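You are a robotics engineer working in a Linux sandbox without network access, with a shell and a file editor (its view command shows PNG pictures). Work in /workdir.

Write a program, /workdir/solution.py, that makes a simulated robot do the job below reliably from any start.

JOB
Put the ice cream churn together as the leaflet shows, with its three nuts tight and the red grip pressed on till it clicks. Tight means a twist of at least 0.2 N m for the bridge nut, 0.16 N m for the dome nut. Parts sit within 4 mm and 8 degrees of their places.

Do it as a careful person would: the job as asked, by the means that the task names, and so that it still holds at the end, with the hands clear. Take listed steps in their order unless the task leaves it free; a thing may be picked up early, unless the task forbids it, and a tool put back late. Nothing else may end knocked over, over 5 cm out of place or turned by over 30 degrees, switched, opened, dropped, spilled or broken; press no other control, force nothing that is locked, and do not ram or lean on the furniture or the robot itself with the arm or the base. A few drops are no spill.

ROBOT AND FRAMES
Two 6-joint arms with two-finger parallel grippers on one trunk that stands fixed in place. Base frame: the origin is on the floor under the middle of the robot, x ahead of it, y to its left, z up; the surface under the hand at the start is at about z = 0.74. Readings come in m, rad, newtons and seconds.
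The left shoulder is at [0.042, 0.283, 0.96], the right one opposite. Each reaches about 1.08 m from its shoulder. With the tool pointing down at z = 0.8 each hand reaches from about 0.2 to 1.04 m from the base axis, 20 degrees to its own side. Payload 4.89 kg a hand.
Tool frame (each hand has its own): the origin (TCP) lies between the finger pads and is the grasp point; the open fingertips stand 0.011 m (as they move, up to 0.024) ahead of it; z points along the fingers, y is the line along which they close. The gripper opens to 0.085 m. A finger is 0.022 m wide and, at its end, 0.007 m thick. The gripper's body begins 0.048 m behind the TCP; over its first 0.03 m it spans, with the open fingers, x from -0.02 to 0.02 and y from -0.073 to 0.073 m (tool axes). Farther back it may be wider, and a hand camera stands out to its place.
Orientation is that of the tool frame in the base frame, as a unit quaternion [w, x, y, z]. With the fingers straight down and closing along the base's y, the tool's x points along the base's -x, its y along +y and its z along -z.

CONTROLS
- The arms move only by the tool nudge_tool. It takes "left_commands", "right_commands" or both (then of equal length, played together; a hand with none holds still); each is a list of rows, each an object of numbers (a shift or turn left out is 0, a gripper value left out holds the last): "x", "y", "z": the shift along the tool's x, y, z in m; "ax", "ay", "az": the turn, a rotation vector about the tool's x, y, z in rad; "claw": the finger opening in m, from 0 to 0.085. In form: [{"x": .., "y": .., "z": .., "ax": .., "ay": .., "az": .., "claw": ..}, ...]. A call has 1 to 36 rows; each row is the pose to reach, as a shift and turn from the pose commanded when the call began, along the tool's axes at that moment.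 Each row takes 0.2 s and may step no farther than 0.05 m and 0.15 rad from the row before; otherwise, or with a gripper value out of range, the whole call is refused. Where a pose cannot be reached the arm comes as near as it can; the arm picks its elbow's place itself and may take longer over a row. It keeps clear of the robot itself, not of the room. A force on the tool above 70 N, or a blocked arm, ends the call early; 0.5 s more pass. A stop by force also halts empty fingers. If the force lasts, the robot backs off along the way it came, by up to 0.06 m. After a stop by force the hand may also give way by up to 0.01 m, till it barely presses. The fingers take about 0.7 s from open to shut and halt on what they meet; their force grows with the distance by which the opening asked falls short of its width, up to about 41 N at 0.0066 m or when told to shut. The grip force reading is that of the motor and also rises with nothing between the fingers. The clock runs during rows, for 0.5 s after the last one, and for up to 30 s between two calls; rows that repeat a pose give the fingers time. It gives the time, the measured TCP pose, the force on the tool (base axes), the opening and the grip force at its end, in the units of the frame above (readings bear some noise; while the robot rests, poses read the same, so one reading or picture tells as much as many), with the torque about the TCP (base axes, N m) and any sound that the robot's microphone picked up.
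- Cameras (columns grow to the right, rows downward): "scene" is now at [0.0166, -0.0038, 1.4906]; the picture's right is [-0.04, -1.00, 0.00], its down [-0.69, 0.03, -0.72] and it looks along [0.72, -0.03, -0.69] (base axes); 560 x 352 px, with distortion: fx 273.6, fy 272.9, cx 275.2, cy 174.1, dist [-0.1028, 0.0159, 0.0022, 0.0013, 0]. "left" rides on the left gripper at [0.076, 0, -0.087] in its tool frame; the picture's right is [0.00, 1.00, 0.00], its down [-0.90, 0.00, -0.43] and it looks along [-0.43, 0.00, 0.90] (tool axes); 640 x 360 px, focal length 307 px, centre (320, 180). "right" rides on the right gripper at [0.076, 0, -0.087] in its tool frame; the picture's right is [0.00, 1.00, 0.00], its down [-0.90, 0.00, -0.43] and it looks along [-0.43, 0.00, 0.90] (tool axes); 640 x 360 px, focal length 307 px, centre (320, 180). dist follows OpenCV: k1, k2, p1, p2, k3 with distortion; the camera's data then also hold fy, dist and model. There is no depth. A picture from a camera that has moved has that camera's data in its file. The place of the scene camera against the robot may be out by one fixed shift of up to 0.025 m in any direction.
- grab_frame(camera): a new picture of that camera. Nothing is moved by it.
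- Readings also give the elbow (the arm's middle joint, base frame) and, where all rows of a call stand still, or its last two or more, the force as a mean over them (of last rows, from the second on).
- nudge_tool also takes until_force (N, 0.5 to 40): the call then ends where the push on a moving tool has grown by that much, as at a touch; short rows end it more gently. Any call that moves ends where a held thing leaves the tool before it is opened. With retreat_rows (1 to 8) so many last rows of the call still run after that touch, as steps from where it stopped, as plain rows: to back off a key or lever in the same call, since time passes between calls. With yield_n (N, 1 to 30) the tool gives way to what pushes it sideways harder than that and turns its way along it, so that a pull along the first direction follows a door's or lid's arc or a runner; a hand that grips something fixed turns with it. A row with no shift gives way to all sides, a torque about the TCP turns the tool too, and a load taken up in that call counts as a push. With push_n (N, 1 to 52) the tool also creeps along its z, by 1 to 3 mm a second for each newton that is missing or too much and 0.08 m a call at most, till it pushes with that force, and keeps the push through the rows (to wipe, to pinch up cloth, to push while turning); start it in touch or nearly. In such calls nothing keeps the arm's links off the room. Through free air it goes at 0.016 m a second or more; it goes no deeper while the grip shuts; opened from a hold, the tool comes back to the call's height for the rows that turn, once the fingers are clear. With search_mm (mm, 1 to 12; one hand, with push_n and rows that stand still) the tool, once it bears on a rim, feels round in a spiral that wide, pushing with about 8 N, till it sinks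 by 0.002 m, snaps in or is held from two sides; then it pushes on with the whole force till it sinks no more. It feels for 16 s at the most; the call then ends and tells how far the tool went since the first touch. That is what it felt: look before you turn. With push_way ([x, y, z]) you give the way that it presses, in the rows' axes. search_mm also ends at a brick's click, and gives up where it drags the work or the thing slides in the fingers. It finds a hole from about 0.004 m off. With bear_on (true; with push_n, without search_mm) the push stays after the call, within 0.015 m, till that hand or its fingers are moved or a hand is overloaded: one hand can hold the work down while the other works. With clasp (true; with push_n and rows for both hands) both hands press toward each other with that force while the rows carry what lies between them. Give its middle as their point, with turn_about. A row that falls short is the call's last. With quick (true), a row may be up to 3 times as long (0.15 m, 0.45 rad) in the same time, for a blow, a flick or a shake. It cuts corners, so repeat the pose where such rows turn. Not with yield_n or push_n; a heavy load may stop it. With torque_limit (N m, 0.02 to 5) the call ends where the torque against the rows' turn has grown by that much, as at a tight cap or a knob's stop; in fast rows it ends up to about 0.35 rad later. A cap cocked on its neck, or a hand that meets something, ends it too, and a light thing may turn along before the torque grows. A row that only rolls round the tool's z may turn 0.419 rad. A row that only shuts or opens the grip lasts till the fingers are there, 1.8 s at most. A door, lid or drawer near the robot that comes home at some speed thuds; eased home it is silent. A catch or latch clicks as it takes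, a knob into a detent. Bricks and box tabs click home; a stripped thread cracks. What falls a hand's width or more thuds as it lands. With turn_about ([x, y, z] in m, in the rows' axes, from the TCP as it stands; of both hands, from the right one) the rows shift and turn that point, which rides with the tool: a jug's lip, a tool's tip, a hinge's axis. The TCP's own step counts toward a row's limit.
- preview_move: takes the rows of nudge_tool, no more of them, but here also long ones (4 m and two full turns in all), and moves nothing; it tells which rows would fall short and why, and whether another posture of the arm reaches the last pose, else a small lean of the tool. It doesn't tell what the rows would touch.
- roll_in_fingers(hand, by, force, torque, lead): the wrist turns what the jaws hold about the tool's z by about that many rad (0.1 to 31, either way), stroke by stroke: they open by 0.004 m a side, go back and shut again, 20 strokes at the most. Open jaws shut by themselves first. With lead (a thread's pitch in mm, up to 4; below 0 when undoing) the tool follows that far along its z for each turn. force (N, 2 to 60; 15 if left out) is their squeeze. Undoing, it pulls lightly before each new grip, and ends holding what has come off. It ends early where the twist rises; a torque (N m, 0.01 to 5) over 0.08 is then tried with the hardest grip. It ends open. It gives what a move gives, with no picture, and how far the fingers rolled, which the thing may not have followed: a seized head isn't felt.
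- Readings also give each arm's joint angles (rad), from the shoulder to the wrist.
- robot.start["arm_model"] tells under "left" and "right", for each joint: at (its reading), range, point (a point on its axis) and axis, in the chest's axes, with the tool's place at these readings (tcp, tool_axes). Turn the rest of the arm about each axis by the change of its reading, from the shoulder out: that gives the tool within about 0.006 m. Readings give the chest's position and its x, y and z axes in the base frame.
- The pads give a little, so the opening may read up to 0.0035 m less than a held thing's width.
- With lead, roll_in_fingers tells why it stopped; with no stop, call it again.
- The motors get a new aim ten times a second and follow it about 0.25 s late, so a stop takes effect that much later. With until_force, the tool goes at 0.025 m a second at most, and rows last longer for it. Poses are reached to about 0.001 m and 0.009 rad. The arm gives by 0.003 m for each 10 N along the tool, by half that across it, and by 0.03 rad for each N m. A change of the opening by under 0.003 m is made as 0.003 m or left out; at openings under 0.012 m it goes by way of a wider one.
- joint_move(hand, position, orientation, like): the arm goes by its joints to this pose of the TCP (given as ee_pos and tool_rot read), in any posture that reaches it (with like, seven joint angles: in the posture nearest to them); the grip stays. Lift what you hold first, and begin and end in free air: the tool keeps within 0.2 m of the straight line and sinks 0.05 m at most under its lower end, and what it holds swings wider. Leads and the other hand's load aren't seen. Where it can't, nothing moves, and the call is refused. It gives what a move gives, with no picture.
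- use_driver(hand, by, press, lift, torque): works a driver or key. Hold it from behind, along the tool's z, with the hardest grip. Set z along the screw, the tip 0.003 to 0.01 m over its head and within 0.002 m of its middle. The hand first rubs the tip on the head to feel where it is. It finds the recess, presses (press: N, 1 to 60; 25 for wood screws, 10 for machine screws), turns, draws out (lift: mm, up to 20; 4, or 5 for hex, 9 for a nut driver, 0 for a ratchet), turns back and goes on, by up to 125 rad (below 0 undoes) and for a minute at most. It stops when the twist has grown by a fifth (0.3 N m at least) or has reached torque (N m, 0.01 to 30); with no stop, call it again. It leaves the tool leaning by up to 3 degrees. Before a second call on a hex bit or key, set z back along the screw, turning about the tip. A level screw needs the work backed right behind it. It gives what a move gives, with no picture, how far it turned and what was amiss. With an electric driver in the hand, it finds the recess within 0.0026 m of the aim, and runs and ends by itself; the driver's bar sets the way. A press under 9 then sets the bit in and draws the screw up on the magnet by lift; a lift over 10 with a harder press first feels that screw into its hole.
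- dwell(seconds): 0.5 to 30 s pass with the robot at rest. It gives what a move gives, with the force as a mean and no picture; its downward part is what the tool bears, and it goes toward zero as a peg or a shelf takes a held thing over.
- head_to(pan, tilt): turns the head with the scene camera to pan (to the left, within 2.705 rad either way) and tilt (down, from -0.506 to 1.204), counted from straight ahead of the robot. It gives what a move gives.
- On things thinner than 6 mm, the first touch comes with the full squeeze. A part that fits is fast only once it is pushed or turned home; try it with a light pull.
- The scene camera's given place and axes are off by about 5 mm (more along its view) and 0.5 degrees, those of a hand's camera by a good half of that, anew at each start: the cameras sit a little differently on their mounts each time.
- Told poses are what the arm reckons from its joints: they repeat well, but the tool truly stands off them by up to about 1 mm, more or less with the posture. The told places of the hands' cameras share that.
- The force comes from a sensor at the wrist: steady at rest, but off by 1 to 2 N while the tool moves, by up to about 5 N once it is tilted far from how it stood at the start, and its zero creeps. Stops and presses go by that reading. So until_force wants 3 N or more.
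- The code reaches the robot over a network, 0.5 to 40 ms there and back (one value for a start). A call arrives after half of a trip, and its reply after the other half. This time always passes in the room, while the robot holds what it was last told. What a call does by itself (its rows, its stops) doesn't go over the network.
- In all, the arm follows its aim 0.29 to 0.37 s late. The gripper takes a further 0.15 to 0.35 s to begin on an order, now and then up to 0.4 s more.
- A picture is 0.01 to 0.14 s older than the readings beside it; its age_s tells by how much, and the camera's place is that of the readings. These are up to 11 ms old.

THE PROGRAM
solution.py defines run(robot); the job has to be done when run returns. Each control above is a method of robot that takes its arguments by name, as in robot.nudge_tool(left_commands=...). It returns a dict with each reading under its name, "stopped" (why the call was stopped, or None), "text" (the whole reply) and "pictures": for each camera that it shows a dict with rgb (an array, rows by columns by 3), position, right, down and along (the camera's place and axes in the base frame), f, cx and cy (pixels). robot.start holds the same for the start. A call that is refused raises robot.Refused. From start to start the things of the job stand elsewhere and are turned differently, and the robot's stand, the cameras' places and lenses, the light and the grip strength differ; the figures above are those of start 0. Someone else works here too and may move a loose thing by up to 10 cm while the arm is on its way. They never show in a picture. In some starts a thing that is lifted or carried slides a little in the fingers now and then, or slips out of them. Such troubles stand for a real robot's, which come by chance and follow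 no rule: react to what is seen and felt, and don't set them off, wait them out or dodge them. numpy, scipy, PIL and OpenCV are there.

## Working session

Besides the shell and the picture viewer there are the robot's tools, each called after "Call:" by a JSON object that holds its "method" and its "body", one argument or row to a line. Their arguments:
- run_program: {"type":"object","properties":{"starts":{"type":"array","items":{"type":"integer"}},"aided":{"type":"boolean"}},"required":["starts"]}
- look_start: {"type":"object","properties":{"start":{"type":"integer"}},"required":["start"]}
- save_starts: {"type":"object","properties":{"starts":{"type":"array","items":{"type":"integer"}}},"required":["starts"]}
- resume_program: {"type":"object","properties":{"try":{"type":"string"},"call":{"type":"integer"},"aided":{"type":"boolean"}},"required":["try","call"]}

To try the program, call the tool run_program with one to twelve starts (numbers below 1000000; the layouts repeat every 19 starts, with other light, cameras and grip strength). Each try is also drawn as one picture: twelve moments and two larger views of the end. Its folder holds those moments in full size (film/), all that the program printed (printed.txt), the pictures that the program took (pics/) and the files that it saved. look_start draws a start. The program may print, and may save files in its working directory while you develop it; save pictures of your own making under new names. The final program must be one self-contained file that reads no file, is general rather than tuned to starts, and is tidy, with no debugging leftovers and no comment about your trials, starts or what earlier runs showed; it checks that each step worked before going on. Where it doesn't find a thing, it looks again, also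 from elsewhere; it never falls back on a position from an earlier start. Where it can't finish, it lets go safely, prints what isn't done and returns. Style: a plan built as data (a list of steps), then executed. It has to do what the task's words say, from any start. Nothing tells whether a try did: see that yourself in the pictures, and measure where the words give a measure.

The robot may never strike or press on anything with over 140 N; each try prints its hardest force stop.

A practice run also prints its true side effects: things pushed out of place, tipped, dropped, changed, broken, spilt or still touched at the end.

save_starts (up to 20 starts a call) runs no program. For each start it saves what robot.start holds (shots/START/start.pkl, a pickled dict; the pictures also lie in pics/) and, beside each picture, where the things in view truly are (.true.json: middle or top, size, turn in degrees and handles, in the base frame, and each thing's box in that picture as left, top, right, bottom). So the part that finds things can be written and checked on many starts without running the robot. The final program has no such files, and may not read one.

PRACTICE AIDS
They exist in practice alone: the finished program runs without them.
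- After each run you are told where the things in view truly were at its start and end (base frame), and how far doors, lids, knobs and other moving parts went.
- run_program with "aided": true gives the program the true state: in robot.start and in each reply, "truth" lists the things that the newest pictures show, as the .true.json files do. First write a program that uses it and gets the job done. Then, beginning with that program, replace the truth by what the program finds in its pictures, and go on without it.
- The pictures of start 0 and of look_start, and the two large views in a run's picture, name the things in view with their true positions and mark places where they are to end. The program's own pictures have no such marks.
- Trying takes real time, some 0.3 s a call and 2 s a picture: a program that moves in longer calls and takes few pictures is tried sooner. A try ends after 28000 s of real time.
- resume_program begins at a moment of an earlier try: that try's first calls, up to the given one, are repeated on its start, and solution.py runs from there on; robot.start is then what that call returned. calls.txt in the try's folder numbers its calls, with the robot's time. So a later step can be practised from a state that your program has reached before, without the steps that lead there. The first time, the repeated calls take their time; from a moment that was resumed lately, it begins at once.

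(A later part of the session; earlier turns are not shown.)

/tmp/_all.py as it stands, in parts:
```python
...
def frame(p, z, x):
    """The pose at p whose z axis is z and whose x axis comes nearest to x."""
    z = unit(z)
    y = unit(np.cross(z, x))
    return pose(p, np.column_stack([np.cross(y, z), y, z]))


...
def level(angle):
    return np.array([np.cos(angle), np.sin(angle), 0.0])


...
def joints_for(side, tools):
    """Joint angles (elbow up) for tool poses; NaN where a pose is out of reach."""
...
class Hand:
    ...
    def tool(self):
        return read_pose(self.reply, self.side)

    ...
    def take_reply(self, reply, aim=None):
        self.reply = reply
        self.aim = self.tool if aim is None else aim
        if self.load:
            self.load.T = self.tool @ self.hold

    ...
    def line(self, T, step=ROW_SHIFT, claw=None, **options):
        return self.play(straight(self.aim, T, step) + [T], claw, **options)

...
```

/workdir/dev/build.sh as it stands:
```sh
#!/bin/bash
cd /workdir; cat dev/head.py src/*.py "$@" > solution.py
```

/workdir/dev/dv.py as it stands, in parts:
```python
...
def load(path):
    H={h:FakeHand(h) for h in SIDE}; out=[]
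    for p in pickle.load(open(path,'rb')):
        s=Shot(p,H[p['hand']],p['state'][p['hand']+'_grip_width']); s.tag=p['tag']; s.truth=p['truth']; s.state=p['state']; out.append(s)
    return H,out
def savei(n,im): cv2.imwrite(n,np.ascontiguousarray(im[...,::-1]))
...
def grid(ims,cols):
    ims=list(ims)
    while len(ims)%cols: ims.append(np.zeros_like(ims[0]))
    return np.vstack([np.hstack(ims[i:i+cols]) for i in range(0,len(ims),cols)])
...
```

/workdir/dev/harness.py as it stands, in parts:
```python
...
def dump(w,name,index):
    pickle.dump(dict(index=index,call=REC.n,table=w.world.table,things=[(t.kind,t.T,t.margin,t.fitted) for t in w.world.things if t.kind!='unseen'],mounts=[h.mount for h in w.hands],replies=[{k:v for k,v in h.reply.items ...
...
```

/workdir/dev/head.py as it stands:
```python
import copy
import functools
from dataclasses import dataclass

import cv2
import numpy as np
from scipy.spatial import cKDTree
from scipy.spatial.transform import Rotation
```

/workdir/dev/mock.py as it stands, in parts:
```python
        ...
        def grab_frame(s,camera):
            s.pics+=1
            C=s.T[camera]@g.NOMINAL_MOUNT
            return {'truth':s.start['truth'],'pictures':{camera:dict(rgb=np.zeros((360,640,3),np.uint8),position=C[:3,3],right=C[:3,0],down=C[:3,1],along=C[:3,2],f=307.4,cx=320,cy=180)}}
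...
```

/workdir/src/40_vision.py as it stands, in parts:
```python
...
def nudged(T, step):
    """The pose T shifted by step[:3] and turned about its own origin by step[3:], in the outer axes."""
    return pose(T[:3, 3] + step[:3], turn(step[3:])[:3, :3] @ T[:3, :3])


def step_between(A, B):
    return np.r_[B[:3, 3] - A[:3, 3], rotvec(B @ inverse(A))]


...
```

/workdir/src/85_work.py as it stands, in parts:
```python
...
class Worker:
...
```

```bash
cd /workdir; cut -c1-420 runs/011_start0/log.txt | grep -v found
```

```text
[0] == 0 survey t 0
[19] == 1 tub t 99
[23] locate tub 0.08 0.54 [0.8941 0.0331 0.8199] 0 0.7394
[25] pregrasp tub 0.49 [ 0.4  0.6  0.7 -0.1  0.5 -0.2]
[28] gripped None 24.1 23.2 [0.2 0.4 0.4 2.5 0.8 0.8] [-0.9  3.7  0.1]
[29] towed None [ 5.4 -0.7  0.7]
[45] tub 0.5378873580703611 [0.6977 0.0644 0.74  ] [array([ 0.3737,  1.2216, -0.6033,  7.6991,  1.4466,  2.1293]), array([ 0.2174,  0.1227, -0.4643, -3.3304,  2.1815,  1.8157])]
[45] == 2 can t 169
[50] locate can 0.66 0.66 [0.8612 0.2267 0.7982] 0 0.7482
[50] move left 0.0 [0, 0]
[52] pregrasp can 0.54 [ 0.2 -0.1  0.1 -1.3 -2.2  1. ]
[55] gripped None 4.4 3.4 [-0.5  0.1  0.7  1.7 -1.8  0.5] [0.6 0.3 0.3]
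[61] hold can 0.66 [ -0.9   1.   -0.6  -1.1  -6.1 -24.9] 0.66
[61] seat tub 0.48 [ 0.6 -0.1 -0.1  0.6 -0.2 -3.3] [0.6983 0.0643 0.7399]
[63] lag [ 0.1 -0.6 -0.3 -2.9 -0.4 -5.5]
[64] lowered row 24 (left): F 6.4 [ 0.2  0.1 -0.2 -5.3 -0.7 -2.4] [ 0.2 -0.1 -1.5]
[65] felt row 2 (left): it sank and bears again, or is held from two sides; the commanded pose is now the measured one t: 165.2
left_ee_pos: [0.7038, 0.1031, 0.8595]
left_tool_rot: [0.006, 0.087, 0.996, -0.002]
left_force: [-0.6, 0.0, 1.2]
left_mean force: [0.72, 4.47, 5.93]
left_wrist_torque: [-0.01, -0.03, 0.0]
left_grip_width: 0.0044
left_grasp_force: 38.4
left_joint angles: [0.269, 0.663, 0.0, 1.426, 2.101, 1.569, 0.094]
left_elbow: [0.3099, 0.3441, 1.295]
right_ee_pos: [0.4296, -0.2999, 1.1498]
right_tool_rot 0.8 [ -2.8   0.4  -0.1  -4.7 -12.8  63.8] [-0.6  0.   1.2]
[68] fitted can 0.62 [-1.6 -0.8  0.8  1.5  1.   0.7]
[68] == 3 pack t 237
[72] locate pack 0.65 0.66 [0.9343 0.2914 0.7875] 0 0.7401
[72] move left 0.0 [15, 15]
[74] pregrasp pack 0.62 [ 0.3  0.2  0.1  3.3 -3.6  0.5]
[77] gripped None 44.0 44.0 [ 0.2 -0.  -0.7  3.5  4.3 -3. ] [-0.1  0.2  0.5]
[83] hold pack 0.68 [ 1.5  0.6  5.5 -9.4 24.5 -1.5] 0.58
[83] seat tub 0.54 [-0.4 -0.5 -0.3  0.2  0.9  3.7] [0.6979 0.0638 0.7396]
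[85] lag [-1.1 -0.3 -0.2  2.1 -3.1  2. ]
[87] lowered row 2 (left): F -0.1 [-0.1  0.1  0.   3.1  0.2 -1.3] [-0.5  1.1  2.1]
[90] fitted pack 0.5 [ -0.3   0.1   0.7 -14.7 -19.8  -1. ]
[90] == 4 pack t 306
[94] locate pack 0.68 0.69 [0.9463 0.4649 0.7874] 0 0.74
[94] move left 0.0 [15, 15]
[96] pregrasp pack 0.69 [ 0.4  0.2  0.   2.8 -5.9  3. ]
[99] gripped None 44.0 44.0 [-1.7  0.3 -0.  -4.5 -0.8  0.6] [-0.8  0.6  1. ]
[105] hold pack 0.72 [-0.3  0.1 -0.3  2.6  0.4 -0.1] 0.72
[105] seat tub 0.51 [0.3 0.6 0.3 0.6 0.4 2.1] [0.6982 0.0644 0.74  ]
[107] lag [ 0.7  0.1  0.2  5.9 -1.5  3.2]
[109] lowered row 2 (left): F 0.7 [-0.4  0.5 -0.   5.7  0.3  6.9] [-0.3  0.6  1.2]
[112] fitted pack 0.61 [ -0.4   0.1   0.8   5.4 -15.1  -4.8]
[112] == 5 pack t 363
[116] locate pack 0.72 0.75 [0.8165 0.3419 0.7953] 0 0.7479
[116] move left 0.0 [15, 15]
[118] pregrasp pack 0.7 [-0.1 -0.  -0.2  3.2 -0.1  2.7]
[121] gripped None 44.0 44.0 [ 0.7 -0.7 -0.6  4.6 -0.9 -0.7] [-0.5  0.4  0.7]
[127] hold pack 0.62 [ -0.   -0.   -0.5  -9.    8.6 -15.8] 0.62
[127] seat tub 0.54 [-0.3 -0.2  0.2  0.7  0.7 -2.7] [0.6979 0.0642 0.7401]
[129] lag [-0.6  0.5  0.9  2.5  0.2 -4.4]
[131] lowered row 2 (left): F 0.2 [ 0.4  0.8  0.  -3.1 -3.  -6.1] [ 0.5 -0.5  1.6]
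[134] fitted pack 0.57 [  0.2   0.    1.2  -8.5   7.9 -13.8]
[134] == 6 pack t 419
[138] locate pack 0.71 0.7 [0.7964 0.5445 0.7492] 90 0.7403
[138] move left 1.4 [45, 45]
[140] pregrasp pack 0.67 [ 0.2 -0.2 -0.1 -3.5  9.1  3. ]
[143] gripped None 44.0 44.0 [-1.4  0.4  2.   5.1  1.7  1.5] [ 1.5 -0.1  0.6]
[149] hold pack 0.72 [  0.7   1.2   2.6 -13.6 -38.    3.9] 0.68
[149] seat tub 0.6 [-0.2  0.1 -0.1  0.1 -0.1 -3.2] [0.6976 0.0644 0.74  ]
[151] lag [ 0.6  0.1 -0.7 -7.6  1.7 -2.3]
[153] lowered row 2 (left): F -0.6 [ 0.2 -1.1 -0.1 -5.7  0.5  1.6] [ 0.1 -0.5  2.2]
[156] fitted pack 0.51 [ -0.8  -0.2  -2.8 -13.8 -10.3  -1.6]
[156] == 7 dasher t 480
[160] locate dasher 0.5 0.57 [ 0.9182 -0.2843  0.8376] 0 0.7491
[160] move right 0.0 [15, 15]
[162] pregrasp dasher 0.62 [ 0.3  0.   0.  -2.  -5.  -1.6]
[165] gripped None 10.0 10.0 [-0.1  0.2 -0.2 -1.5 -0.3 -3.4] [ 0.9 -0.1  1.7]
[172] hold dasher 0.62 [-0.1  0.4 -0.2 -3.8  2.7 -2.9] 0.61
[172] seat can 0.77 [-2.3 -0.7  1.   1.  -0.7 -0. ] [0.696  0.0636 0.755 ]
[174] lag [-0.2 -0.6  0.  -4.2 -4.9 -4.4]
[175] lowered row 16 (right): F 79.8 [-0.6 -0.4 -0.  -3.8 -4.8 -4.8] [0.7 0.5 1.3]
[176] felt None t: 422.3
left_ee_pos: [0.4301, 0.2999, 1.151]
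left_tool_rot: [0.0, 0.001, 1.0, 0.001]
left_force: [0.4, 0.1, 0.3]
left_mean force: [0.02, 0.05, 0.01]
left_wrist_torque: [-0.02, 0.04, -0.01]
left_grip_width: 0.0507
left_grasp_force: 0.2
left_joint angles: [-0.037, -0.298, 0.0, 1.801, 1.501, 1.573, -0.038]
left_elbow: [-0.0649, 0.4082, 1.3659]
right_ee_pos: [0.6902, 0.064, 0.9944]
right_tool_rot: [0 79.5 [ -2.1  -0.8  -0.1  -7.4 -16.3  -2.9] [1.2 0.7 9.1]
[182] hold dasher 0.64 [-0.1 -1.1  0.8  9.1  2.4 -3.3] 0.64
[182] seat can 0.81 [ 0.1 -0.2  0.3  0.5  0.1  0. ] [0.6961 0.0634 0.7553]
[184] lag [  0.5  -0.1   4.   -0.7 -16.5   2.3]
[186] lowered row 4 (right): F -0.9 [ 0.5 -0.2 -0.   6.3 -4.6 -1.4] [1.  0.1 2. ]
[189] fitted dasher 0.52 [ 0.9  0.3 -0.9 -0.3  3.9 -1.7]
[189] == 8 ring t 608
[194] locate ring 0.26 0.62 [0.7415 0.2285 0.7547] 0 0.7487
[194] move left 1.4 [30, 30]
[196] pregrasp ring 0.6 [ 0.  -0.  -0.2 -2.7  2.5 -1.1]
[199] gripped None 8.5 10.400000000000002 [-0.1 -0.1  0.8  3.3 -1.9  2. ] [-1.2  0.5  1.1]
[205] hold ring 0.7 [  0.1   1.4  -4.  -82.5 -70.1  11.5] 0.4
[205] seat can 0.78 [ 0.6 -0.1 -0.7 -0.5  0.2  0. ] [0.6967 0.0633 0.7546]
[207] lag [ 0.2 -0.2 -0.8 -2.3 -0.1  0. ]
[208] lowered row 32 (left): F 4.8 [ 0.5 -0.8 -0.1  2.3  0.1 -0. ] [-0.9  0.6  2.2]
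[209] felt None t: 513.2
left_ee_pos: [0.6733, 0.0361, 0.8764]
left_tool_rot: [0.201, 0.239, 0.946, -0.093]
left_force: [-5.1, -4.8, 8.7]
left_mean force: [-1.47, -0.87, 8.35]
left_wrist_torque: [-0.17, -0.03, 0.03]
left_grip_width: 0.0081
left_grasp_force: 41.0
left_joint angles: [0.321, 0.562, 0.0, 1.756, 2.738, 1.417, -0.141]
left_elbow: [0.2729, 0.342, 1.32]
right_ee_pos: [0.4299, -0.2992, 1.1508]
right_tool_ -0.2 [  2.8   5.    0.4   3.1  18.1 -11.9] [-5.1 -4.8  8.7]
[212] fitted ring 0.72 [ 1.6  3.6  0.1 -1.1  6.5  1.6]
[212] == 9 lid t 722
[216] locate lid 0.56 0.63 [0.7259 0.3761 0.761 ] 0 0.7487
[216] move left 0.0 [15, 15]
[218] pregrasp lid 0.62 [ 0.1  0.1 -0.1  4.6  0.7  0.4]
[221] gripped None 27.8 27.6 [-0.2  2.7 -0.3  0.5 -4.1  6.6] [-1.9  0.2  7.7]
[227] hold lid 0.53 [-1.5 -0.2  0.6  7.8 -0.6  6.3] 0.53
[227] seat ring 0.7 [1.9 3.7 0.1 0.4 0.5 0. ] [0.6983 0.0671 0.8457]
[227] seat dasher 0.23 [-0.1  1.5  0.1 -1.9  6.   1.2] [0.696  0.0649 0.7594]
[229] lag [-1.4 -2.1  3.8 -4.8  0.2 -2.2]
[230] lowered row 35 (left): F 5.5 [-0.2 -0.  -0.  -5.1  0.8  0.9] [-0.5  0.5  1.8]
[231] felt None t: 576.0
left_ee_pos: [0.6928, 0.0698, 0.8893]
left_tool_rot: [0.136, 0.094, 0.986, -0.003]
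left_force: [-0.7, -2.6, 8.5]
left_mean force: [-1.24, -1.97, 7.79]
left_wrist_torque: [-0.05, 0.0, 0.1]
left_grip_width: 0.0274
left_grasp_force: 39.4
left_joint angles: [0.339, 0.571, 0.0, 1.6, 2.438, 1.63, 0.141]
left_elbow: [0.2738, 0.3372, 1.318]
right_ee_pos: [0.4299, -0.2992, 1.1508]
right_tool_rot:  1.2 [ 0.5  1.5 -0.  13.  -7.  11.5] [-0.7 -2.6  8.5]
[234] fitted lid 0.62 [  0.8   0.7   1.   22.1 -11.8  10. ]
[234] == 10 bridge t 845
[238] locate bridge 0.72 0.75 [0.6333 0.3156 0.7613] 0 0.7564
[238] move left 0.7 [0, 0]
[241] pregrasp bridge 0.78 [-0.   0.3  0.  -1.5 -2.9 -0.6]
[244] gripped None 34.0 33.7 [-5.4  0.4 -1.8  5.8  1.5 19.4] [-0.7  0.3  2. ]
[250] hold bridge 0.71 [ -0.9   0.4   0.9 -33.5  -5.5 -25.9] 0.7
[250] seat tub 0.53 [ 0.5  0.1 -0.3  0.  -0.   8.9] [0.6982 0.0644 0.7397]
[252] lag [  0.3  -1.    4.   -2.6  -4.2 -21.1]
[253] lowered row 27 (left): F 0.2 [ 0.3 -0.2  0.   3.7 -4.4 -4.9] [ 0.1  0.4 -1.5]
[256] fitted bridge 0.72 [ 0.4 -0.5 -0.   7.7 -0.9 -5.1]
[256] == 11 nut t 919
[260] locate nut 0.41 0.47 [ 0.6119 -0.2418  0.749 ] 0 0.7401
[260] move right 0.0 [0, 0]
[262] pregrasp nut 0.44 [ 0.   0.3 -0.  11.7  2.  -0.6]
[265] gripped None 27.8 27.2 [-0.1  1.2  0.8  2.3 -3.6  4.8] [0.7 1.3 1. ]
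[272] hold nut 0.47 [ -1.1   0.1   1.5 -12.9   2.9  -8.1] 0.47
[272] seat tub 0.52 [-0.4  0.3  0.6 -0.3 -0.1 -3.1] [0.6977 0.0648 0.7403]
[274] lag [ 0.8 -1.7 -0.9 -0.  -4.1 -8.1]
[275] lowered row 8 (right): F 9.8 [-0.  -0.7 -0.   0.5 -4.2 -2.1] [-0.2  1.8  2. ]
[276] the grip shut on nothing t: 686.4
left_ee_pos: [0.4299, 0.2998, 1.1496]
left_tool_rot: [-0.001, -0.001, 1.0, -0.001]
left_force: [-0.3, -0.3, -0.1]
left_mean force: [-0.16, -0.31, 0.01]
left_wrist_torque: [0.03, -0.05, 0.01]
left_grip_width: 0.0407
left_grasp_force: 0.0
left_joint angles: [-0.04, -0.3, 0.0, 1.805, 1.501, 1.569, -0.038]
left_elbow: [-0.0651, 0.4082, 1.3661]
right_ee_pos: [0.5954, 0.0849, 0.9289]
right_tool_rot: [0.005, -0.52, 0.854, -0.005]
right_force: [0.7, 1.2, 0.9]
right_mean force: [0.73, 1.24, 0.85 [0.5954 0.0849 0.9289]
[279] fitted nut 0.07 [ -0.2  -0.1  -2.3  -3.7 -17.4   2.2]
```

```bash
cd /workdir && cut -c1-700 runs/011_start26/log.txt | grep -E "lowered|felt|hold|==|roll|TROUB|search|aside|\] None|turn" | tail -48; echo; sed -n '/== 6/,$p' runs/011_start22/log.txt | cut -c1-200 | head -50
```

```text
[0] == 0 survey t 0
[19] == 1 tub t 108
[46] == 2 can t 179
[62] hold can 0.67 [-1.7 -0.3 -0.7 13.  -6.5 19.9] 0.66
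[65] lowered row 23 (left): F 6.4 [0.4 0.3 0.1 3.7 2.7 4.7] [-0.4 -1.3 -2.2]
[66] felt None t: 181.3
[69] == 3 pack t 267
[84] hold pack 0.68 [ -1.9  -0.7   1.8  -7.9   3.8 -15.8] 0.68
[88] lowered None -1.2 [-0.2 -0.3 -0.1 -2.6 -8.4  0.5] [1.  0.1 3.1]
[91] == 4 pack t 334
[107] hold pack 0.72 [ -1.1  -1.    0.3  -2.6  -0.4 -16.5] 0.72
[111] lowered row 2 (left): F 0.5 [ 0.5 -0.3  0.  -1.   2.9  1. ] [-0.6 -1.3  0.6]
[114] == 5 pack t 399
[129] hold pack 0.68 [-0.7 -1.2  0.6 13.1 11.7 17.7] 0.68
[133] lowered row 2 (left): F -0.1 [ 0.3 -0.1  0.   2.4 -2.6  6.1] [-0.4 -0.2  0.3]
[136] == 6 pack t 455
[141] aside pack 0 [0.845 0.075 0.74 ]
[144] TROUBLE the pack is no longer where it was
[150] search pack 0.18 0.76
[154] aside pack 0 [0.845 0.075 0.74 ]
[162] hold pack 0.65 [ -2.2   0.4   0.8   0.7 -12.2  -7.5] 0.65
[181] hold pack 0.71 [ 1.3  0.2 -0.6 -1.4  4.   2.8] 0.7
[184] lowered row 26 (left): F 26.8 [ 0.1 -0.5 -0.   1.8  0.9  3.4] [ 0.4 -0.2  1. ]
[185] felt row 2 (left): it sank and bears again, or is held from two sides; the commanded pose is now the measured one t: 436.1
[188] == 7 dasher t 573
[204] hold dasher 0.57 [-0.7 -0.6 -0.5  7.8 -4.8 -4.4] 0.57
[208] lowered row 4 (right): F 2.1 [ 0.1 -0.3 -0.   0.8 -3.2  1.1] [ 1.6 -0.5 -0.8]
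[209] felt None t: 505.7
[212] == 8 ring t 677
[228] hold ring 0.68 [ 1.1 -0.5 -1.6 12.5 -1.4  8.2] 0.68
[231] lowered row 34 (left): F 1.1 [ 0.3 -0.4 -0.3 -7.1 -0.8 -3.8] [-0.5 -1.8  0.9]
[234] == 9 lid t 740
[249] hold lid 0.59 [-0.5 -0.3  0.1  1.4 -9.3  8.9] 0.59
[253] lowered row 3 (left): F 1.2 [ 0.6 -0.6 -0.  -3.4 -0.5  5.4] [ 0.4 -0.4  1.2]
[256] == 10 bridge t 808
[271] hold bridge 0.73 [-0.5  0.2  0.  -0.  -5.8  1.9] 0.73
[274] lowered row 27 (left): F 0.2 [-0.2 -0.2 -0.   5.  -1.  -0.1] [ 0.5  0.1 -1.7]
[277] == 11 nut t 873
[281] aside nut 0 [ 0.665 -0.245  0.748]
[289] hold nut 0.36 [ -1.9  -0.    1.2   1.1 -38.3  -5.1] 0.36
[310] hold nut 0.39 [-0.2 -0.6  1.  38.9 62.1 -2.8] 0.39
[313] lowered row 8 (right): F 5.5 [ 0.2 -0.6  0.  -3.1 -2.3  0.1] [ 0.  -0.7  0.4]
[314] None t: 787.5
[315] None t: 854.9

[134] == 6 pack t 424
[135] TROUBLE the left hand fell short of its goal
[139] locate pack 0.68 0.69 [0.952  0.5342 0.7613] 90 0.7394
[139] aside pack 0 [0.905 0.115 0.74 ]
[141] pregrasp pack 0.69 [-0.1  0.1  0.3 -0.8 -0.4  1.3]
[144] gripped None 18.1 17.6 [ 2.1 -0.9 -0.3 -1.7  1.  -4.9] [ 0.2 -0.6  0.4]
[147] hold pack 0.75 [ -0.1  -0.5   4.9  -3.1 -51.5  -7.4] 0.72
[149] set down row 12 (left): F [ 0.8 -0.8 -1.9  1.5 -5.2  0.8] [ 0.9 -0.6  1.2]
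[156] locate pack 0.69 0.7 [0.9022 0.1143 0.7861] 0 0.7387
[156] aside pack 0 [0.905 0.115 0.74 ]
[158] pregrasp pack 0.66 [ 0.3 -0.1  0.6  1.5 -4.6  9. ]
[161] gripped None 18.1 17.6 [ 0.2  0.3  0.4  0.1 -0.   0. ] [ 0.  -0.9 -0.1]
[164] hold pack 0.71 [-1.1  0.3 -0.2 -6.6 -0.5 -6.3] 0.71
[166] set down row 12 (left): F [ 0.3 -0.2 -0.1  5.9 -5.2  3.5] [ 0.3 -0.9  0.6]
[173] locate pack 0.63 0.68 [0.9051 0.1148 0.7864] 0 0.739
[173] aside pack 0 [0.905 0.115 0.74 ]
[176] pregrasp pack 0.65 [ 0.2  0.1 -0.1  2.5 -3.3 -0.5]
[179] gripped None 18.1 17.6 [ 0.4  0.2  0.1 -4.2  3.   4.5] [-0.2 -0.9  0.3]
[182] hold pack 0.71 [-0.7  0.3 -0.8 -1.8 -0.6 -2.9] 0.71
[184] set down row 12 (left): F [ 0.6  0.3 -0.2  3.2 -4.   2.7] [ 0.1 -0.7  0.8]
[191] locate pack 0.63 0.68 [0.9048 0.1152 0.7866] 0 0.7392
[191] aside pack 0 [0.905 0.115 0.74 ]
[194] pregrasp pack 0.65 [ 0.3  0.1 -0.   2.3 -4.1  3.5]
[197] gripped None 18.1 17.6 [-0.2 -0.4  0.   1.4 -2.4 -3.4] [-0.5 -1.   0.6]
[200] hold pack 0.71 [-1.   0.3 -0.3 -1.2 -2.5  9.1] 0.7
[202] set down row 12 (left): F [-0.2 -0.7  0.4  3.3  1.6 -0. ] [ 0.1 -0.6  0.9]
[204] TROUBLE no grasp on the pack was found
[209] locate pack 0.63 0.68 [0.9041 0.1145 0.7867] 0 0.7393
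[209] aside pack 0 [0.905 0.115 0.74 ]
[212] pregrasp pack 0.65 [ 0.3  0.  -0.2  4.1 -4.3  5.8]
[215] gripped None 18.1 17.6 [ 0.2 -0.  -0.2  0.5 -0.3  2.1] [-0.5 -0.5  0.5]
[218] hold pack 0.71 [-0.6 -0.  -0.5  2.6 -0.6  5.4] 0.71
[220] set down row 11 (left): F [ 0.1  0.  -0.1  4.7 -4.9 -2.6] [-0.5 -0.8  1. ]
[227] locate pack 0.63 0.67 [0.9049 0.1147 0.7864] 0 0.739
[227] aside pack 0 [0.905 0.115 0.74 ]
[230] pregrasp pack 0.64 [ 0.2  0.1  0.   0.7 -2.6 -1.6]
[233] gripped None 18.1 17.6 [ 0.5  0.2 -0.1 -7.6  8.6  3.2] [-0.2 -1.   0.1]
[236] hold pack 0.72 [-0.7  0.5 -0.4  3.6 -2.5 10.4] 0.72
[238] set down row 12 (left): F [-0.  -0.2 -0.2 -4.3 -1.3  7.1] [ 0.1 -1.   0.8]
[245] locate pack 0.63 0.68 [0.9044 0.1142 0.7864] 0 0.739
[245] aside pack 0 [0.905 0.115 0.74 ]
[248] pregrasp pack 0.65 [ 0.1  0.  -0.   1.4 -1.5  0.1]
[251] gripped None 18.1 17.6 [-0.1 -0.1 -0.1 -0.9  1.2 -2. ] [-0.1 -0.9  0.5]
[254] hold pack 0.72 [-0.9  0.7 -0.4 -6.1 -3.6  6.4] 0.72
[256] set down row 12 (left): F [ 0.2 -0.5 -0.4  0.1 -5.2 -5. ] [ 0.  -0.9  0.8]
[263] locate pack 0.63 0.68 [0.905  0.1143 0.7865] 0 0.7391
[263] aside pack 0 [0.905 0.115 0.74 ]
[266] pregrasp pack 0.68 [ 0.2  0.1 -0.   1.7 -2.6  1.2]
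[269] gripped None 18.1 17.6 [ 0.5  0.1 -0.  -1.8 -2.  -2. ] [ 0.  -0.6  0.4]
[272] hold pack 0.72 [-0.7  0.3 -0.4 -0.5 -1.7  3.4] 0.72
```

```bash
cd /workdir && sed -n '/== 11/,$p' runs/011_start26/log.txt | cut -c1-300 | grep -vE "^left_|joint|elbow"; tail -8 runs/011_start26/calls.txt; tail -8 runs/011_start0/calls.txt; cat > /tmp/a.py <<'E'
exec(open('/workdir/dev/dims.py').read())
ims=[]
for r in ('011_start0','011_start26'):
    P=pickle.load(open(f'runs/{r}/shots.pkl','rb'))
    ims+=[(255*(p['rgb'][...,:3]/255.)**.8).astype(np.uint8) for p in P[-3:]]
savei('v/a.png',grid([ims[i] for i in (0,3,1,4,2,5)],2))
E
python3 /tmp/a.py
```

```text
[277] == 11 nut t 873
[281] locate nut 0.49 0.53 [ 0.7104 -0.4316  0.7565] 0 0.7476
[281] aside nut 0 [ 0.665 -0.245  0.748]
[283] pregrasp nut 0.44 [ 0.2  0.1 -0.  11.7 -7.  -0.6]
[286] gripped None 28.0 27.2 [  4.9  -2.1   1.8 -15.7   3.4  10.9] [-0.3 -1.4  0.6]
[289] hold nut 0.36 [ -1.9  -0.    1.2   1.1 -38.3  -5.1] 0.36
[291] set down row 12 (right): F [  2.7  -3.2  -1.7 -12.8  -1.7  12.6] [ 0.8 -0.9  1.4]
[298] locate nut 0.51 0.53 [ 0.6665 -0.2479  0.7569] 0 0.748
[298] move right 0.0 [0, 0]
[301] pregrasp nut 0.44 [-0.1  0.2 -0.2 17.7 -3.8  0.7]
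[304] gripped None 28.0 27.2 [-0.2 -0.3  0.2  0.9 -2.7  1.5] [ 0.4 -0.3 -0.4]
[310] hold nut 0.39 [-0.2 -0.6  1.  38.9 62.1 -2.8] 0.39
[310] seat tub 0.54 [ 0.5  0.1  0.9 -1.   0.9 -7.3] [ 0.6975 -0.0533  0.7397]
[312] lag [-0.1  0.2 -0.4 -0.9  1.5 -0.2]
[313] lowered row 8 (right): F 5.5 [ 0.2 -0.6  0.  -3.1 -2.3  0.1] [ 0.  -0.7  0.4]
[314] None t: 787.5
right_ee_pos: [0.5946, -0.0684, 0.9244]
right_tool_rot: [-0.02, 0.895, 0.444, 0.033]
right_force: [-0.5, -0.3, -0.6]
right_mean force: [-1.01, -0.38,  [ 0.5946 -0.0684  0.9244]
[315] None t: 854.9
right_ee_pos: [0.5949, -0.0677, 0.9229]
right_tool_rot: [-0.018, 0.893, 0.448, 0.033]
right_force: [-0.9, -0.4, -0.2]
right_mean force: [-1.06, -0.43 [ 0.5949 -0.0677  0.9229]
[316] the twist at the wrist rose to the torque asked for t: 890.8
right_ee_pos: [0.5946, -0.0676, 0.9224]
right_tool_rot: [0.027, -0.172, 0.984, 0.023]
right_force: [-0.9, -1.0, -1.2]
right_mean force: [-0.69, -0.7 [ 0.5946 -0.0676  0.9224]
[319] fitted nut 0.42 [ 0.3  0.2 -1.7  6.5  5.8  3.2]
312 715.8 s nudge_tool
313 718.2 s nudge_tool
314 787.5 s roll_in_fingers
315 854.9 s roll_in_fingers
316 890.8 s roll_in_fingers
317 892.0 s nudge_tool
318 893.9 s nudge_tool
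319 893.9 s grab_frame
272 658.8 s nudge_tool
273 660.4 s nudge_tool
274 662.0 s nudge_tool
275 664.2 s nudge_tool
276 686.4 s roll_in_fingers
277 688.1 s nudge_tool
278 690.0 s nudge_tool
279 690.0 s grab_frame
```

View /workdir/v/a.png

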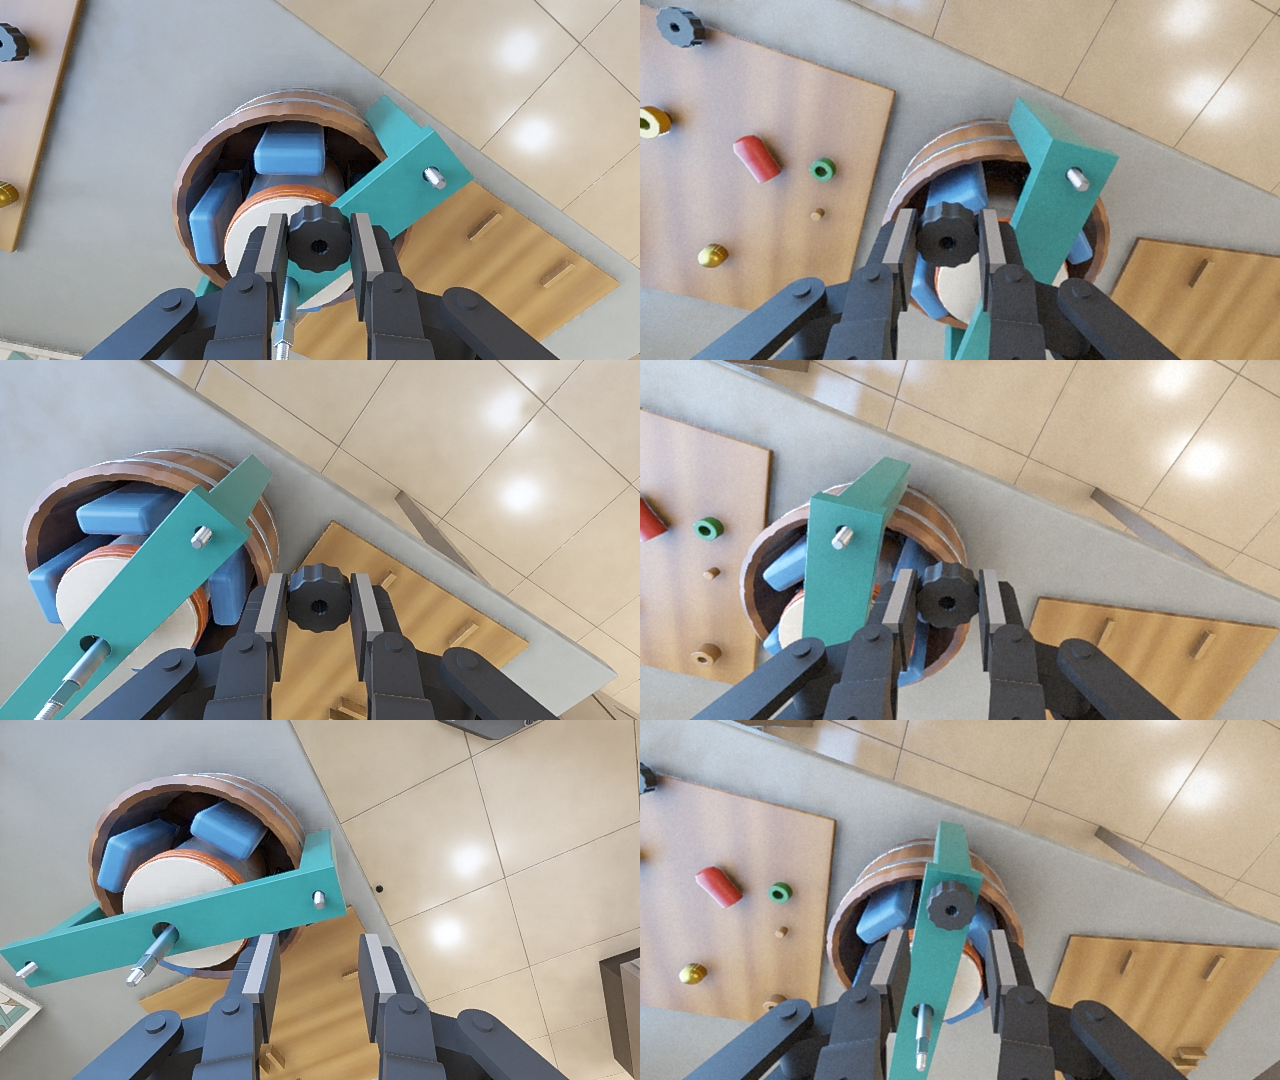

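```bash
cd /workdir
cat > dev/t3.py <<'E'
import pickle
np.set_printoptions(precision=2,suppress=True,linewidth=200)
def log(*a): print(*a)
def tail(r): return {k:v for k,v in r.items() if not k.startswith(('left','right','chest','head')) and k not in('pictures','truth','text')}, [l for l in r['text'].split('\n') if not l.startswith(('left_','right_','chest','head','t:'))]
def run(robot):
    w=Worker(robot); h=w.hands[1]; rec=[]
    if robot.start['t']>10:
        d=pickle.load(open('/workdir/runs/011_start26/state11.pkl','rb')); h.mount=d['mounts'][1]
        shots=[]
        for i in range(8):
            r=robot.roll_in_fingers(hand='right',by=9,torque=.3,lead=1.0,force=30); h.take_reply(r)
            print(i,tail(r) if i in(0,) or r['stopped'] else r['t'],h.tool[:3,3]*1e3,h.force,r['right_wrist_torque'],h.opening)
            p=robot.grab_frame(camera='right'); shots.append((p['pictures']['right'],h.opening))
            print([ (t['centre'],t['yaw']) for t in p['truth'] if t['name']=='bridge nut' and t['centre'][2]>.85])
            if r['stopped']: break
        pickle.dump(shots,open('shots.pkl','wb')); return
    rng=np.random.default_rng(0)
    def do(T,step=.045):
        h.line(T,step); rec.append((h.aim,h.tool,h.joints))
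    T=frame((.68,0,.95),-Z,level(2.5)); do(T)
    for k in range(40):
        s=(0.0005,0.001,0.002,0.006)[k//10]
        do(nudged(h.aim,np.r_[rng.normal(size=3)*s,rng.normal(size=3)*s*3]))
    for k in range(4): do(h.aim)
    pickle.dump(rec,open('rec.pkl','wb')); print(robot.start['arm_model']['right']); print(tail(robot.preview_move(right_commands=[{'z':.001}])))
E
dev/build.sh dev/t3.py
```

```text
(no output)
```

Call:
{"method": "run_program", "body": {
  "starts": [0],
  "aided": true
}}

```text
start 0: the program ran to its end; ended at 51 s after 46 calls; force stops 0; side effects: none; picture: runs/012_start0/film.png
truly, at the start (base frame, m): churn tub middle [0.895, 0.034, 0.82], turned -13.0 degrees; cream can middle [0.861, 0.227, 0.798], turned -90.0 degrees; freezer pack middle [0.946, 0.465, 0.787], turned 88.0 degrees; freezer pack middle [0.934, 0.292, 0.787], turned -96.0 degrees; freezer pack middle [0.797, 0.545, 0.749], turned -2.0 degrees; freezer pack middle [0.816, 0.342, 0.795], turned -90.0 degrees; churn dasher middle [0.918, -0.284, 0.836], turned -84.0 degrees; rim ring middle [0.741, 0.229, 0.754], turned -90.0 degrees; churn lid middle [0.726, 0.377, 0.76], turned -90.0 degrees; churn bridge middle [0.633, 0.317, 0.761], turned -90.0 degrees; brass bush middle [0.674, -0.292, 0.758], turned -37.0 degrees; short spacer middle [0.815, -0.339, 0.754], turned 29.0 degrees; churn crank middle [0.856, -0.424, 0.764], turned -160.0 degrees; bridge nut middle [0.717, -0.193, 0.757], turned -54.0 degrees; bridge nut middle [0.612, -0.241, 0.749], turned -76.0 degrees; dome nut middle [0.87, -0.174, 0.758], turned -123.0 degrees
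truly, at the end (base frame, m): churn tub middle [0.895, 0.034, 0.82], turned -13.0 degrees; cream can middle [0.861, 0.227, 0.798], turned -90.0 degrees; freezer pack middle [0.946, 0.465, 0.787], turned 88.0 degrees; freezer pack middle [0.934, 0.292, 0.787], turned -96.0 degrees; freezer pack middle [0.797, 0.545, 0.749], turned -2.0 degrees; freezer pack middle [0.816, 0.342, 0.795], turned -90.0 degrees; churn dasher middle [0.918, -0.284, 0.836], turned -84.0 degrees; rim ring middle [0.741, 0.229, 0.754], turned -90.0 degrees; churn lid middle [0.726, 0.377, 0.76], turned -90.0 degrees; churn bridge middle [0.633, 0.317, 0.761], turned -90.0 degrees; brass bush middle [0.674, -0.292, 0.758], turned -37.0 degrees; bridge nut middle [0.717, -0.193, 0.757], turned -54.0 degrees; bridge nut middle [0.612, -0.241, 0.749], turned -76.0 degrees; dome nut middle [0.87, -0.174, 0.758], turned -123.0 degrees; crank grip middle [0.753, -0.33, 0.759], turned 14.0 degrees; churn parts board middle [0.761, 0.317, 0.752], turned -90.0 degrees
{'at': [-0.06021, 0.28536, 0.0, 1.4118, 1.69751, 1.57132, -0.05969], 'range': [[-2.96706, 2.96706], [-1.65806, 1.95477], [0.0, 0.0], [0.03491, 2.86234], [-1.15192, 4.76475], [-2.96706, 2.96706], [-3.05433, 3.05433]], 'point': [[0.06, -0.42, 0.0], [0.0683, -0.2823, 0.0], [0.0683, -0.2823, 0.0], [0.1798, -0.4202, 0.4078], [0.568, -0.4436, 0.3584], [0.5757, -0.3169, 0.3584], [0.6755, -0.3229, 0.2585]], 'axis': [[0.0, 0.0, 1.0], [0.0602, 0.9982, 0.0], [0.0, 0.0, 0.0], [0.0602, 0.9982, 0.0], [-0.0602, -0.9982, 0.0], [-0.9982, 0.0602, -0.0003], [0.0003, -0.0005, -1.0]], 'slides': [False, False, False, False, False, False, False], 'tcp': [0.6755, -0.323, 0.1164], 'tool_axes': [[-1.0, 0.0006, -0.0003], [0.0006, 1.0, -0.0005], [0.0003, -0.0005, -1.0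]]}
({'stopped': None, 'every row is in reach': ''}, ['every row is in reach'])
```

Call:
{"method": "resume_program", "body": {
  "try": "011_start26",
  "call": 313,
  "aided": true
}}

```text
start 26: the program ran to its end; ended at 908 s after 10 calls; force stops 0; side effects: none; picture: runs/013_start26/film.png
truly, at the start (base frame, m): churn tub middle [0.887, -0.002, 0.82], turned -173.0 degrees; cream can middle [0.943, 0.197, 0.798], turned 129.0 degrees; freezer pack middle [0.973, 0.485, 0.749], turned -74.0 degrees; freezer pack middle [0.898, 0.39, 0.795], turned -166.0 degrees; freezer pack middle [0.819, 0.42, 0.795], turned -76.0 degrees; freezer pack middle [0.939, 0.317, 0.795], turned -172.0 degrees; churn dasher middle [0.927, -0.192, 0.836], turned -34.0 degrees; rim ring middle [0.795, 0.21, 0.754], turned -76.0 degrees; churn lid middle [0.719, 0.393, 0.76], turned -162.0 degrees; churn bridge middle [0.668, 0.269, 0.761], turned -76.0 degrees; brass bush middle [0.729, -0.361, 0.758], turned 179.0 degrees; short spacer middle [0.72, -0.216, 0.754], turned -129.0 degrees; churn crank middle [0.938, -0.44, 0.764], turned 176.0 degrees; bridge nut middle [0.641, -0.339, 0.757], turned -55.0 degrees; bridge nut middle [0.711, -0.432, 0.757], turned 15.0 degrees; dome nut middle [0.87, -0.305, 0.758], turned -10.0 degrees
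truly, at the end (base frame, m): churn tub middle [0.698, -0.053, 0.82], turned -173.0 degrees; cream can middle [0.698, -0.052, 0.804], turned 95.0 degrees; freezer pack middle [0.651, -0.017, 0.801], turned -128.0 degrees; freezer pack middle [0.661, -0.101, 0.801], turned 143.0 degrees; freezer pack middle [0.735, -0.005, 0.801], turned -38.0 degrees; churn dasher middle [0.697, -0.051, 0.846], turned 8.0 degrees; rim ring middle [0.697, -0.052, 0.851], turned -83.0 degrees; churn lid middle [0.697, -0.052, 0.866], turned 161.0 degrees; churn bridge middle [0.697, -0.053, 0.885], turned 8.0 degrees; brass bush middle [0.729, -0.361, 0.758], turned 179.0 degrees; short spacer middle [0.72, -0.216, 0.754], turned -129.0 degrees; churn crank middle [0.938, -0.44, 0.764], turned 176.0 degrees; bridge nut middle [0.641, -0.339, 0.757], turned -55.0 degrees; bridge nut middle [0.596, -0.066, 0.899], turned -2.0 degrees; dome nut middle [0.87, -0.305, 0.758], turned -10.0 degrees; crank grip middle [0.729, -0.273, 0.759], turned -40.0 degrees
0 ({'stopped': None, 't': 761.9, 'fingers rolled': 9.006, 'strokes': 5}, ['fingers rolled: 9.006', 'strokes: 5']) [595.1 -67.8 925.8] [-0.4 -0.7 -0.1] [0.08, -0.04, -0.01] 0.042
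[([0.596, -0.066, 0.903], -156.0)]
1 796.3 [596.  -67.6 924.9] [-0.6 -0.4 -0.2] [0.03, -0.05, -0.01] 0.0388
[([0.596, -0.066, 0.902], 48.0)]
2 839.3 [594.7 -68.1 923.8] [-0.6 -0.4 -1.2] [0.03, -0.07, -0.01] 0.0392
[([0.596, -0.066, 0.901], -107.0)]
3 882.0 [594.6 -68.  922.8] [-1.2 -0.5 -0.6] [0.04, -0.18, -0.01] 0.0392
[([0.596, -0.066, 0.899], 97.0)]
4 ({'stopped': 'the twist at the wrist rose to the torque asked for', 't': 907.7, 'fingers rolled': 1.379, 'strokes': 3}, ['fingers rolled: 1.379', 'strokes: 3', 'stopped: the twist at the wrist rose to the torque asked for']) [594.5 -67.4 922.1] [-1.  -1.2 -0.3] [0.15, -0.14, 0.0] 0.04
[([0.596, -0.066, 0.899], -2.0)]
```

```bash
cd /workdir && cat > /tmp/a.py <<'E'
exec(open('/workdir/dev/dv.py').read())
np.set_printoptions(precision=2,suppress=True,linewidth=200)
R=pickle.load(open('runs/012_start0/rec.pkl','rb'))
pa=None
for A,T,q in R:
    qa,qt=joints_for('right',A),joints_for('right',T)
    if pa is not None: print(' '.join('%6.1f'%v for v in (qa-pa)*1e3),'|',' '.join('%5.1f'%v for v in (qt-pt)*1e3),'|',' '.join('%5.1f'%v for v in (qa-qt)*1e3),'|',' '.join('%5.1f'%v for v in step_between(T,A)[:3]*1e3))
    pa,pt=qa,qt
E
python3 /tmp/a.py
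```

```text
  -0.1   -0.6    0.3    0.6    0.2   -0.6 |  -0.4  -0.3   0.1  -0.3  -0.0  -0.4 |   0.5  -1.0  -0.4  -1.9   1.7   0.6 |  -0.3  -0.2   0.7
   0.9    2.4   -3.1   -0.6    2.1    0.9 |   0.0   0.0   0.0   0.0   0.0   0.0 |   1.4   1.5  -3.6  -2.6   3.8   1.5 |   0.3   0.3   0.4
   0.9   -2.1    5.3    3.5    1.3    1.4 |   0.3  -2.4   3.8   1.4   0.0   0.3 |   2.1   1.7  -2.0  -0.5   5.1   2.6 |   0.2   0.4  -0.4
   0.1    0.1    0.4    2.3   -1.5   -0.5 |   0.0   0.1   0.1   0.2   0.0   0.0 |   2.1   1.8  -1.8   1.6   3.6   2.1 |   0.4   0.9  -0.3
   0.3    1.4   -1.3    0.1    1.5   -0.0 |   0.8   4.5  -4.9  -0.4   0.0   0.8 |   1.7  -1.3   1.8   2.2   5.2   1.3 |  -0.3  -0.1   0.3
  -0.1   -1.2    2.3    1.1   -0.9   -0.7 |   0.0  -0.1  -0.1  -0.2   0.0   0.0 |   1.6  -2.5   4.3   3.5   4.3   0.7 |  -0.8  -0.2   0.1
  -0.3   -2.5    3.9    4.0   -1.3   -2.6 |   0.9  -6.6  13.6  14.3   3.9   0.9 |   0.3   1.6  -5.3  -6.7  -0.9  -2.8 |  -0.0   0.5   0.7
  -0.0    2.9   -5.9   -5.1   -0.5   -3.0 |  -0.2   5.0 -12.4 -13.2  -2.6  -6.5 |   0.5  -0.5   1.2   1.3   1.2   0.7 |  -0.1  -0.0  -0.0
   0.9    3.2   -6.1   -3.6    1.7   -0.1 |  -0.6   1.4  -2.7  -1.3  -0.0  -0.6 |   1.9   1.3  -2.2  -1.0   2.9   1.1 |  -0.0   0.7   0.0
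   0.5   -2.3    3.8    3.6   -0.2    1.5 |   1.4  -0.6   2.1   1.5   0.0   1.4 |   1.1  -0.4  -0.5   1.1   2.6   1.3 |   0.2   0.2   0.6
  -0.9   -2.8   -0.2   -4.6    1.0   -0.1 |  -1.7  -2.9  -0.9  -3.8  -0.0  -1.7 |   1.9  -0.3   0.2   0.3   3.6   2.9 |  -0.4   0.4   0.2
   2.7    6.8  -13.9   -9.9    6.0    0.7 |   4.0   5.7 -10.0  -6.7   8.6   4.0 |   0.6   0.8  -3.7  -2.9   1.0  -0.5 |   0.4   0.4   0.9
   0.1    0.4   -5.4   -4.8    4.4   -2.7 |  -0.7   0.6  -7.3  -6.7  -0.0  -0.7 |   1.5   0.6  -1.8  -0.9   5.4  -2.4 |   0.3  -0.1   0.3
   3.2    3.0   -5.4   -2.3    2.2    6.4 |   5.3   2.8  -4.3   1.8  11.2   5.3 |  -0.7   0.7  -2.9  -5.0  -3.6  -1.2 |  -0.3   0.3   0.3
   0.6   -4.4    6.9    6.2   -2.6   -4.4 |  -0.9  -5.5   8.6   5.7  -5.8  -5.3 |   0.8   1.8  -4.6  -4.5  -0.4  -0.4 |   0.0   0.8   0.4
   2.6    2.9   -4.2   -2.9    1.7   -0.5 |   2.6   3.0  -5.1  -2.1   0.0   2.6 |   0.9   1.8  -3.8  -5.3   1.3  -3.4 |  -0.3   0.3  -0.0
   0.2    2.4   -1.2   -1.9    3.2   -2.7 |   2.5   2.3  -0.6  -0.6   8.6  -5.7 |  -1.4   1.8  -4.5  -6.6  -4.1  -0.5 |   0.1  -0.0   0.1
   0.2   -2.2    1.5   -0.3    4.4   -1.7 |  -1.6  -1.5  -0.4  -1.8  -0.0  -1.6 |   0.4   1.1  -2.5  -5.1   0.3  -0.5 |  -0.5   0.0  -0.1
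   1.7   -3.9    8.2    4.6   -0.2    1.1 |   1.2  -4.4  10.3   5.9   0.0   1.2 |   0.8   1.5  -4.6  -6.3   0.0  -0.7 |  -0.3   0.5   0.4
  -2.3   -0.2   -3.8   -5.3   -3.0   -5.8 |  -1.3  -2.2  -0.2  -2.4  -0.0  -1.3 |  -0.2   3.5  -8.1  -9.1  -3.0  -5.2 |   0.3   0.8   0.4
   3.8    8.1  -14.7   -9.7    8.1    8.5 |   4.2  10.8 -19.5 -14.1   8.7   4.3 |  -0.6   0.8  -3.3  -4.7  -3.6  -1.0 |  -0.1   0.4   0.5
   4.9   -5.2   12.7   10.5    8.2    3.3 |   2.2  -5.0  11.0   6.0  -0.0   2.2 |   2.2   0.6  -1.7  -0.2   4.6   0.2 |   0.0   0.6   0.4
  -0.2    6.9  -13.0  -10.9   -9.2   -7.1 |   2.2   4.7  -7.3  -1.2  -1.5  -8.0 |  -0.2   2.8  -7.3  -9.9  -3.1   1.0 |  -0.2   0.6   0.4
   4.6   -6.5    8.9    1.4   -3.3    2.3 |   5.7  -1.6  -0.7 -11.1  -2.5   7.7 |  -1.2  -2.1   2.2   2.6  -3.9  -4.3 |  -0.0   0.1   0.7
  -0.4    0.8    9.9   14.9    2.7   -6.8 |  -0.4  -1.6  11.8  17.6   4.0 -11.2 |  -1.2   0.2   0.3  -0.2  -5.2   0.0 |  -0.2   0.3  -0.4
   1.4    1.3    1.9    1.7    2.8   10.4 |   0.3  -1.0   8.0   8.2  -1.5  11.1 |  -0.1   2.5  -5.8  -6.7  -0.9  -0.7 |   0.3   0.3   0.2
   3.2    8.6  -10.5  -11.0   11.6    5.1 |   3.1  11.1 -15.3 -15.2  11.7   1.5 |  -0.0   0.1  -0.9  -2.4  -1.0   3.0 |  -0.3   0.1   0.1
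   0.0   -4.8   -1.8   -7.5   -0.1    8.9 |  -0.9  -5.2  -0.9  -7.7  -1.4   7.3 |   0.9   0.5  -1.8  -2.2   0.3   4.6 |  -0.3   0.5   0.3
  -0.5   10.4  -24.6  -18.9   -2.6   -2.8 |  -0.4  11.8 -28.1 -24.8  -2.6  -0.2 |   0.8  -0.9   1.7   3.7   0.3   2.0 |  -0.0   0.6   0.2
  -1.3   -3.2   16.6   26.5   -0.6    0.2 |  -2.1  -4.1  19.0  28.9  -3.3  -0.4 |   1.6   0.0  -0.7   1.3   3.0   2.6 |   0.1   0.6   0.5
  -4.8  -16.5   20.0    9.7    6.6  -14.1 |  -3.3 -15.2  16.4   6.2   9.8 -11.6 |   0.1  -1.2   2.8   4.8  -0.1   0.1 |   0.1   0.2   0.0
  19.5   -6.2   12.6   31.9   23.4   42.7 |  17.6  -8.1  17.3  37.7  18.0  44.0 |   2.0   0.7  -1.8  -1.0   5.3  -1.1 |   0.0   0.2   0.3
  -9.5   -4.7   21.5   50.5  -16.5    1.7 |  -7.6  -3.5  20.3  50.9  -9.0   0.5 |   0.0  -0.5  -0.6  -1.4  -2.1   0.1 |  -0.3   0.4   0.4
  13.2   -5.5   27.4   43.1   22.5   -1.5 |  13.5  -4.4  23.4  38.6  23.2   4.4 |  -0.3  -1.6   3.4   3.1  -2.8  -5.8 |  -0.6   0.2  -0.1
   1.0    7.5  -14.2   -7.3   22.6  -25.8 |  -1.7   5.8 -11.1  -5.1  14.2 -32.1 |   2.5   0.1   0.2   0.9   5.7   0.5 |  -0.3   0.4   0.0
  13.5   20.3  -19.8    8.0   -7.4    4.0 |  15.9  18.3 -13.7  16.4  -0.7   5.2 |   0.1   2.1  -5.9  -7.5  -1.1  -0.7 |   0.1   0.4   0.4
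 -18.8  -16.8   48.7   56.5  -46.7   22.3 | -18.0 -15.7  45.2  53.0 -43.9  21.5 |  -0.7   1.0  -2.4  -4.1  -3.8   0.1 |  -0.2   0.4  -0.1
  -2.4   -0.1    5.8    0.2  -29.7    3.6 |  -3.9   2.6   1.7  -6.0 -32.3   8.2 |   0.8  -1.7   1.7   2.1  -1.3  -4.5 |  -0.6   0.7   0.7
  -1.9    4.3   -5.9  -32.1   11.5  -31.7 |  -1.1   2.9  -4.1 -28.9  12.8 -40.1 |   0.1  -0.3  -0.1  -1.0  -2.5   3.9 |  -0.5   0.5   0.1
   9.9  -27.2   90.4  104.5   43.0   26.4 |   9.1 -27.2  89.7 102.1  40.8  28.4 |   0.9  -0.3   0.6   1.4  -0.3   2.0 |  -0.3   0.6   0.1
   0.0    0.0    0.0    0.0    0.0    0.0 |   1.0   0.9  -1.6  -2.2   1.5   0.9 |  -0.1  -1.2   2.2   3.6  -1.8   1.0 |  -0.1   0.3   0.2
   0.0    0.0    0.0    0.0    0.0    0.0 |   0.0  -0.1  -0.1  -0.2   0.0   0.0 |  -0.1  -1.1   2.4   3.8  -1.8   1.0 |  -0.1   0.3   0.1
   0.0    0.0    0.0    0.0    0.0    0.0 |   0.0   0.0   0.0   0.0   0.0   0.0 |  -0.1  -1.1   2.4   3.8  -1.8   1.0 |  -0.1   0.3   0.1
   0.0    0.0    0.0    0.0    0.0    0.0 |   0.0   0.0   0.0   0.0   0.0   0.0 |  -0.1  -1.1   2.4   3.8  -1.8   1.0 |  -0.1   0.3   0.1
```

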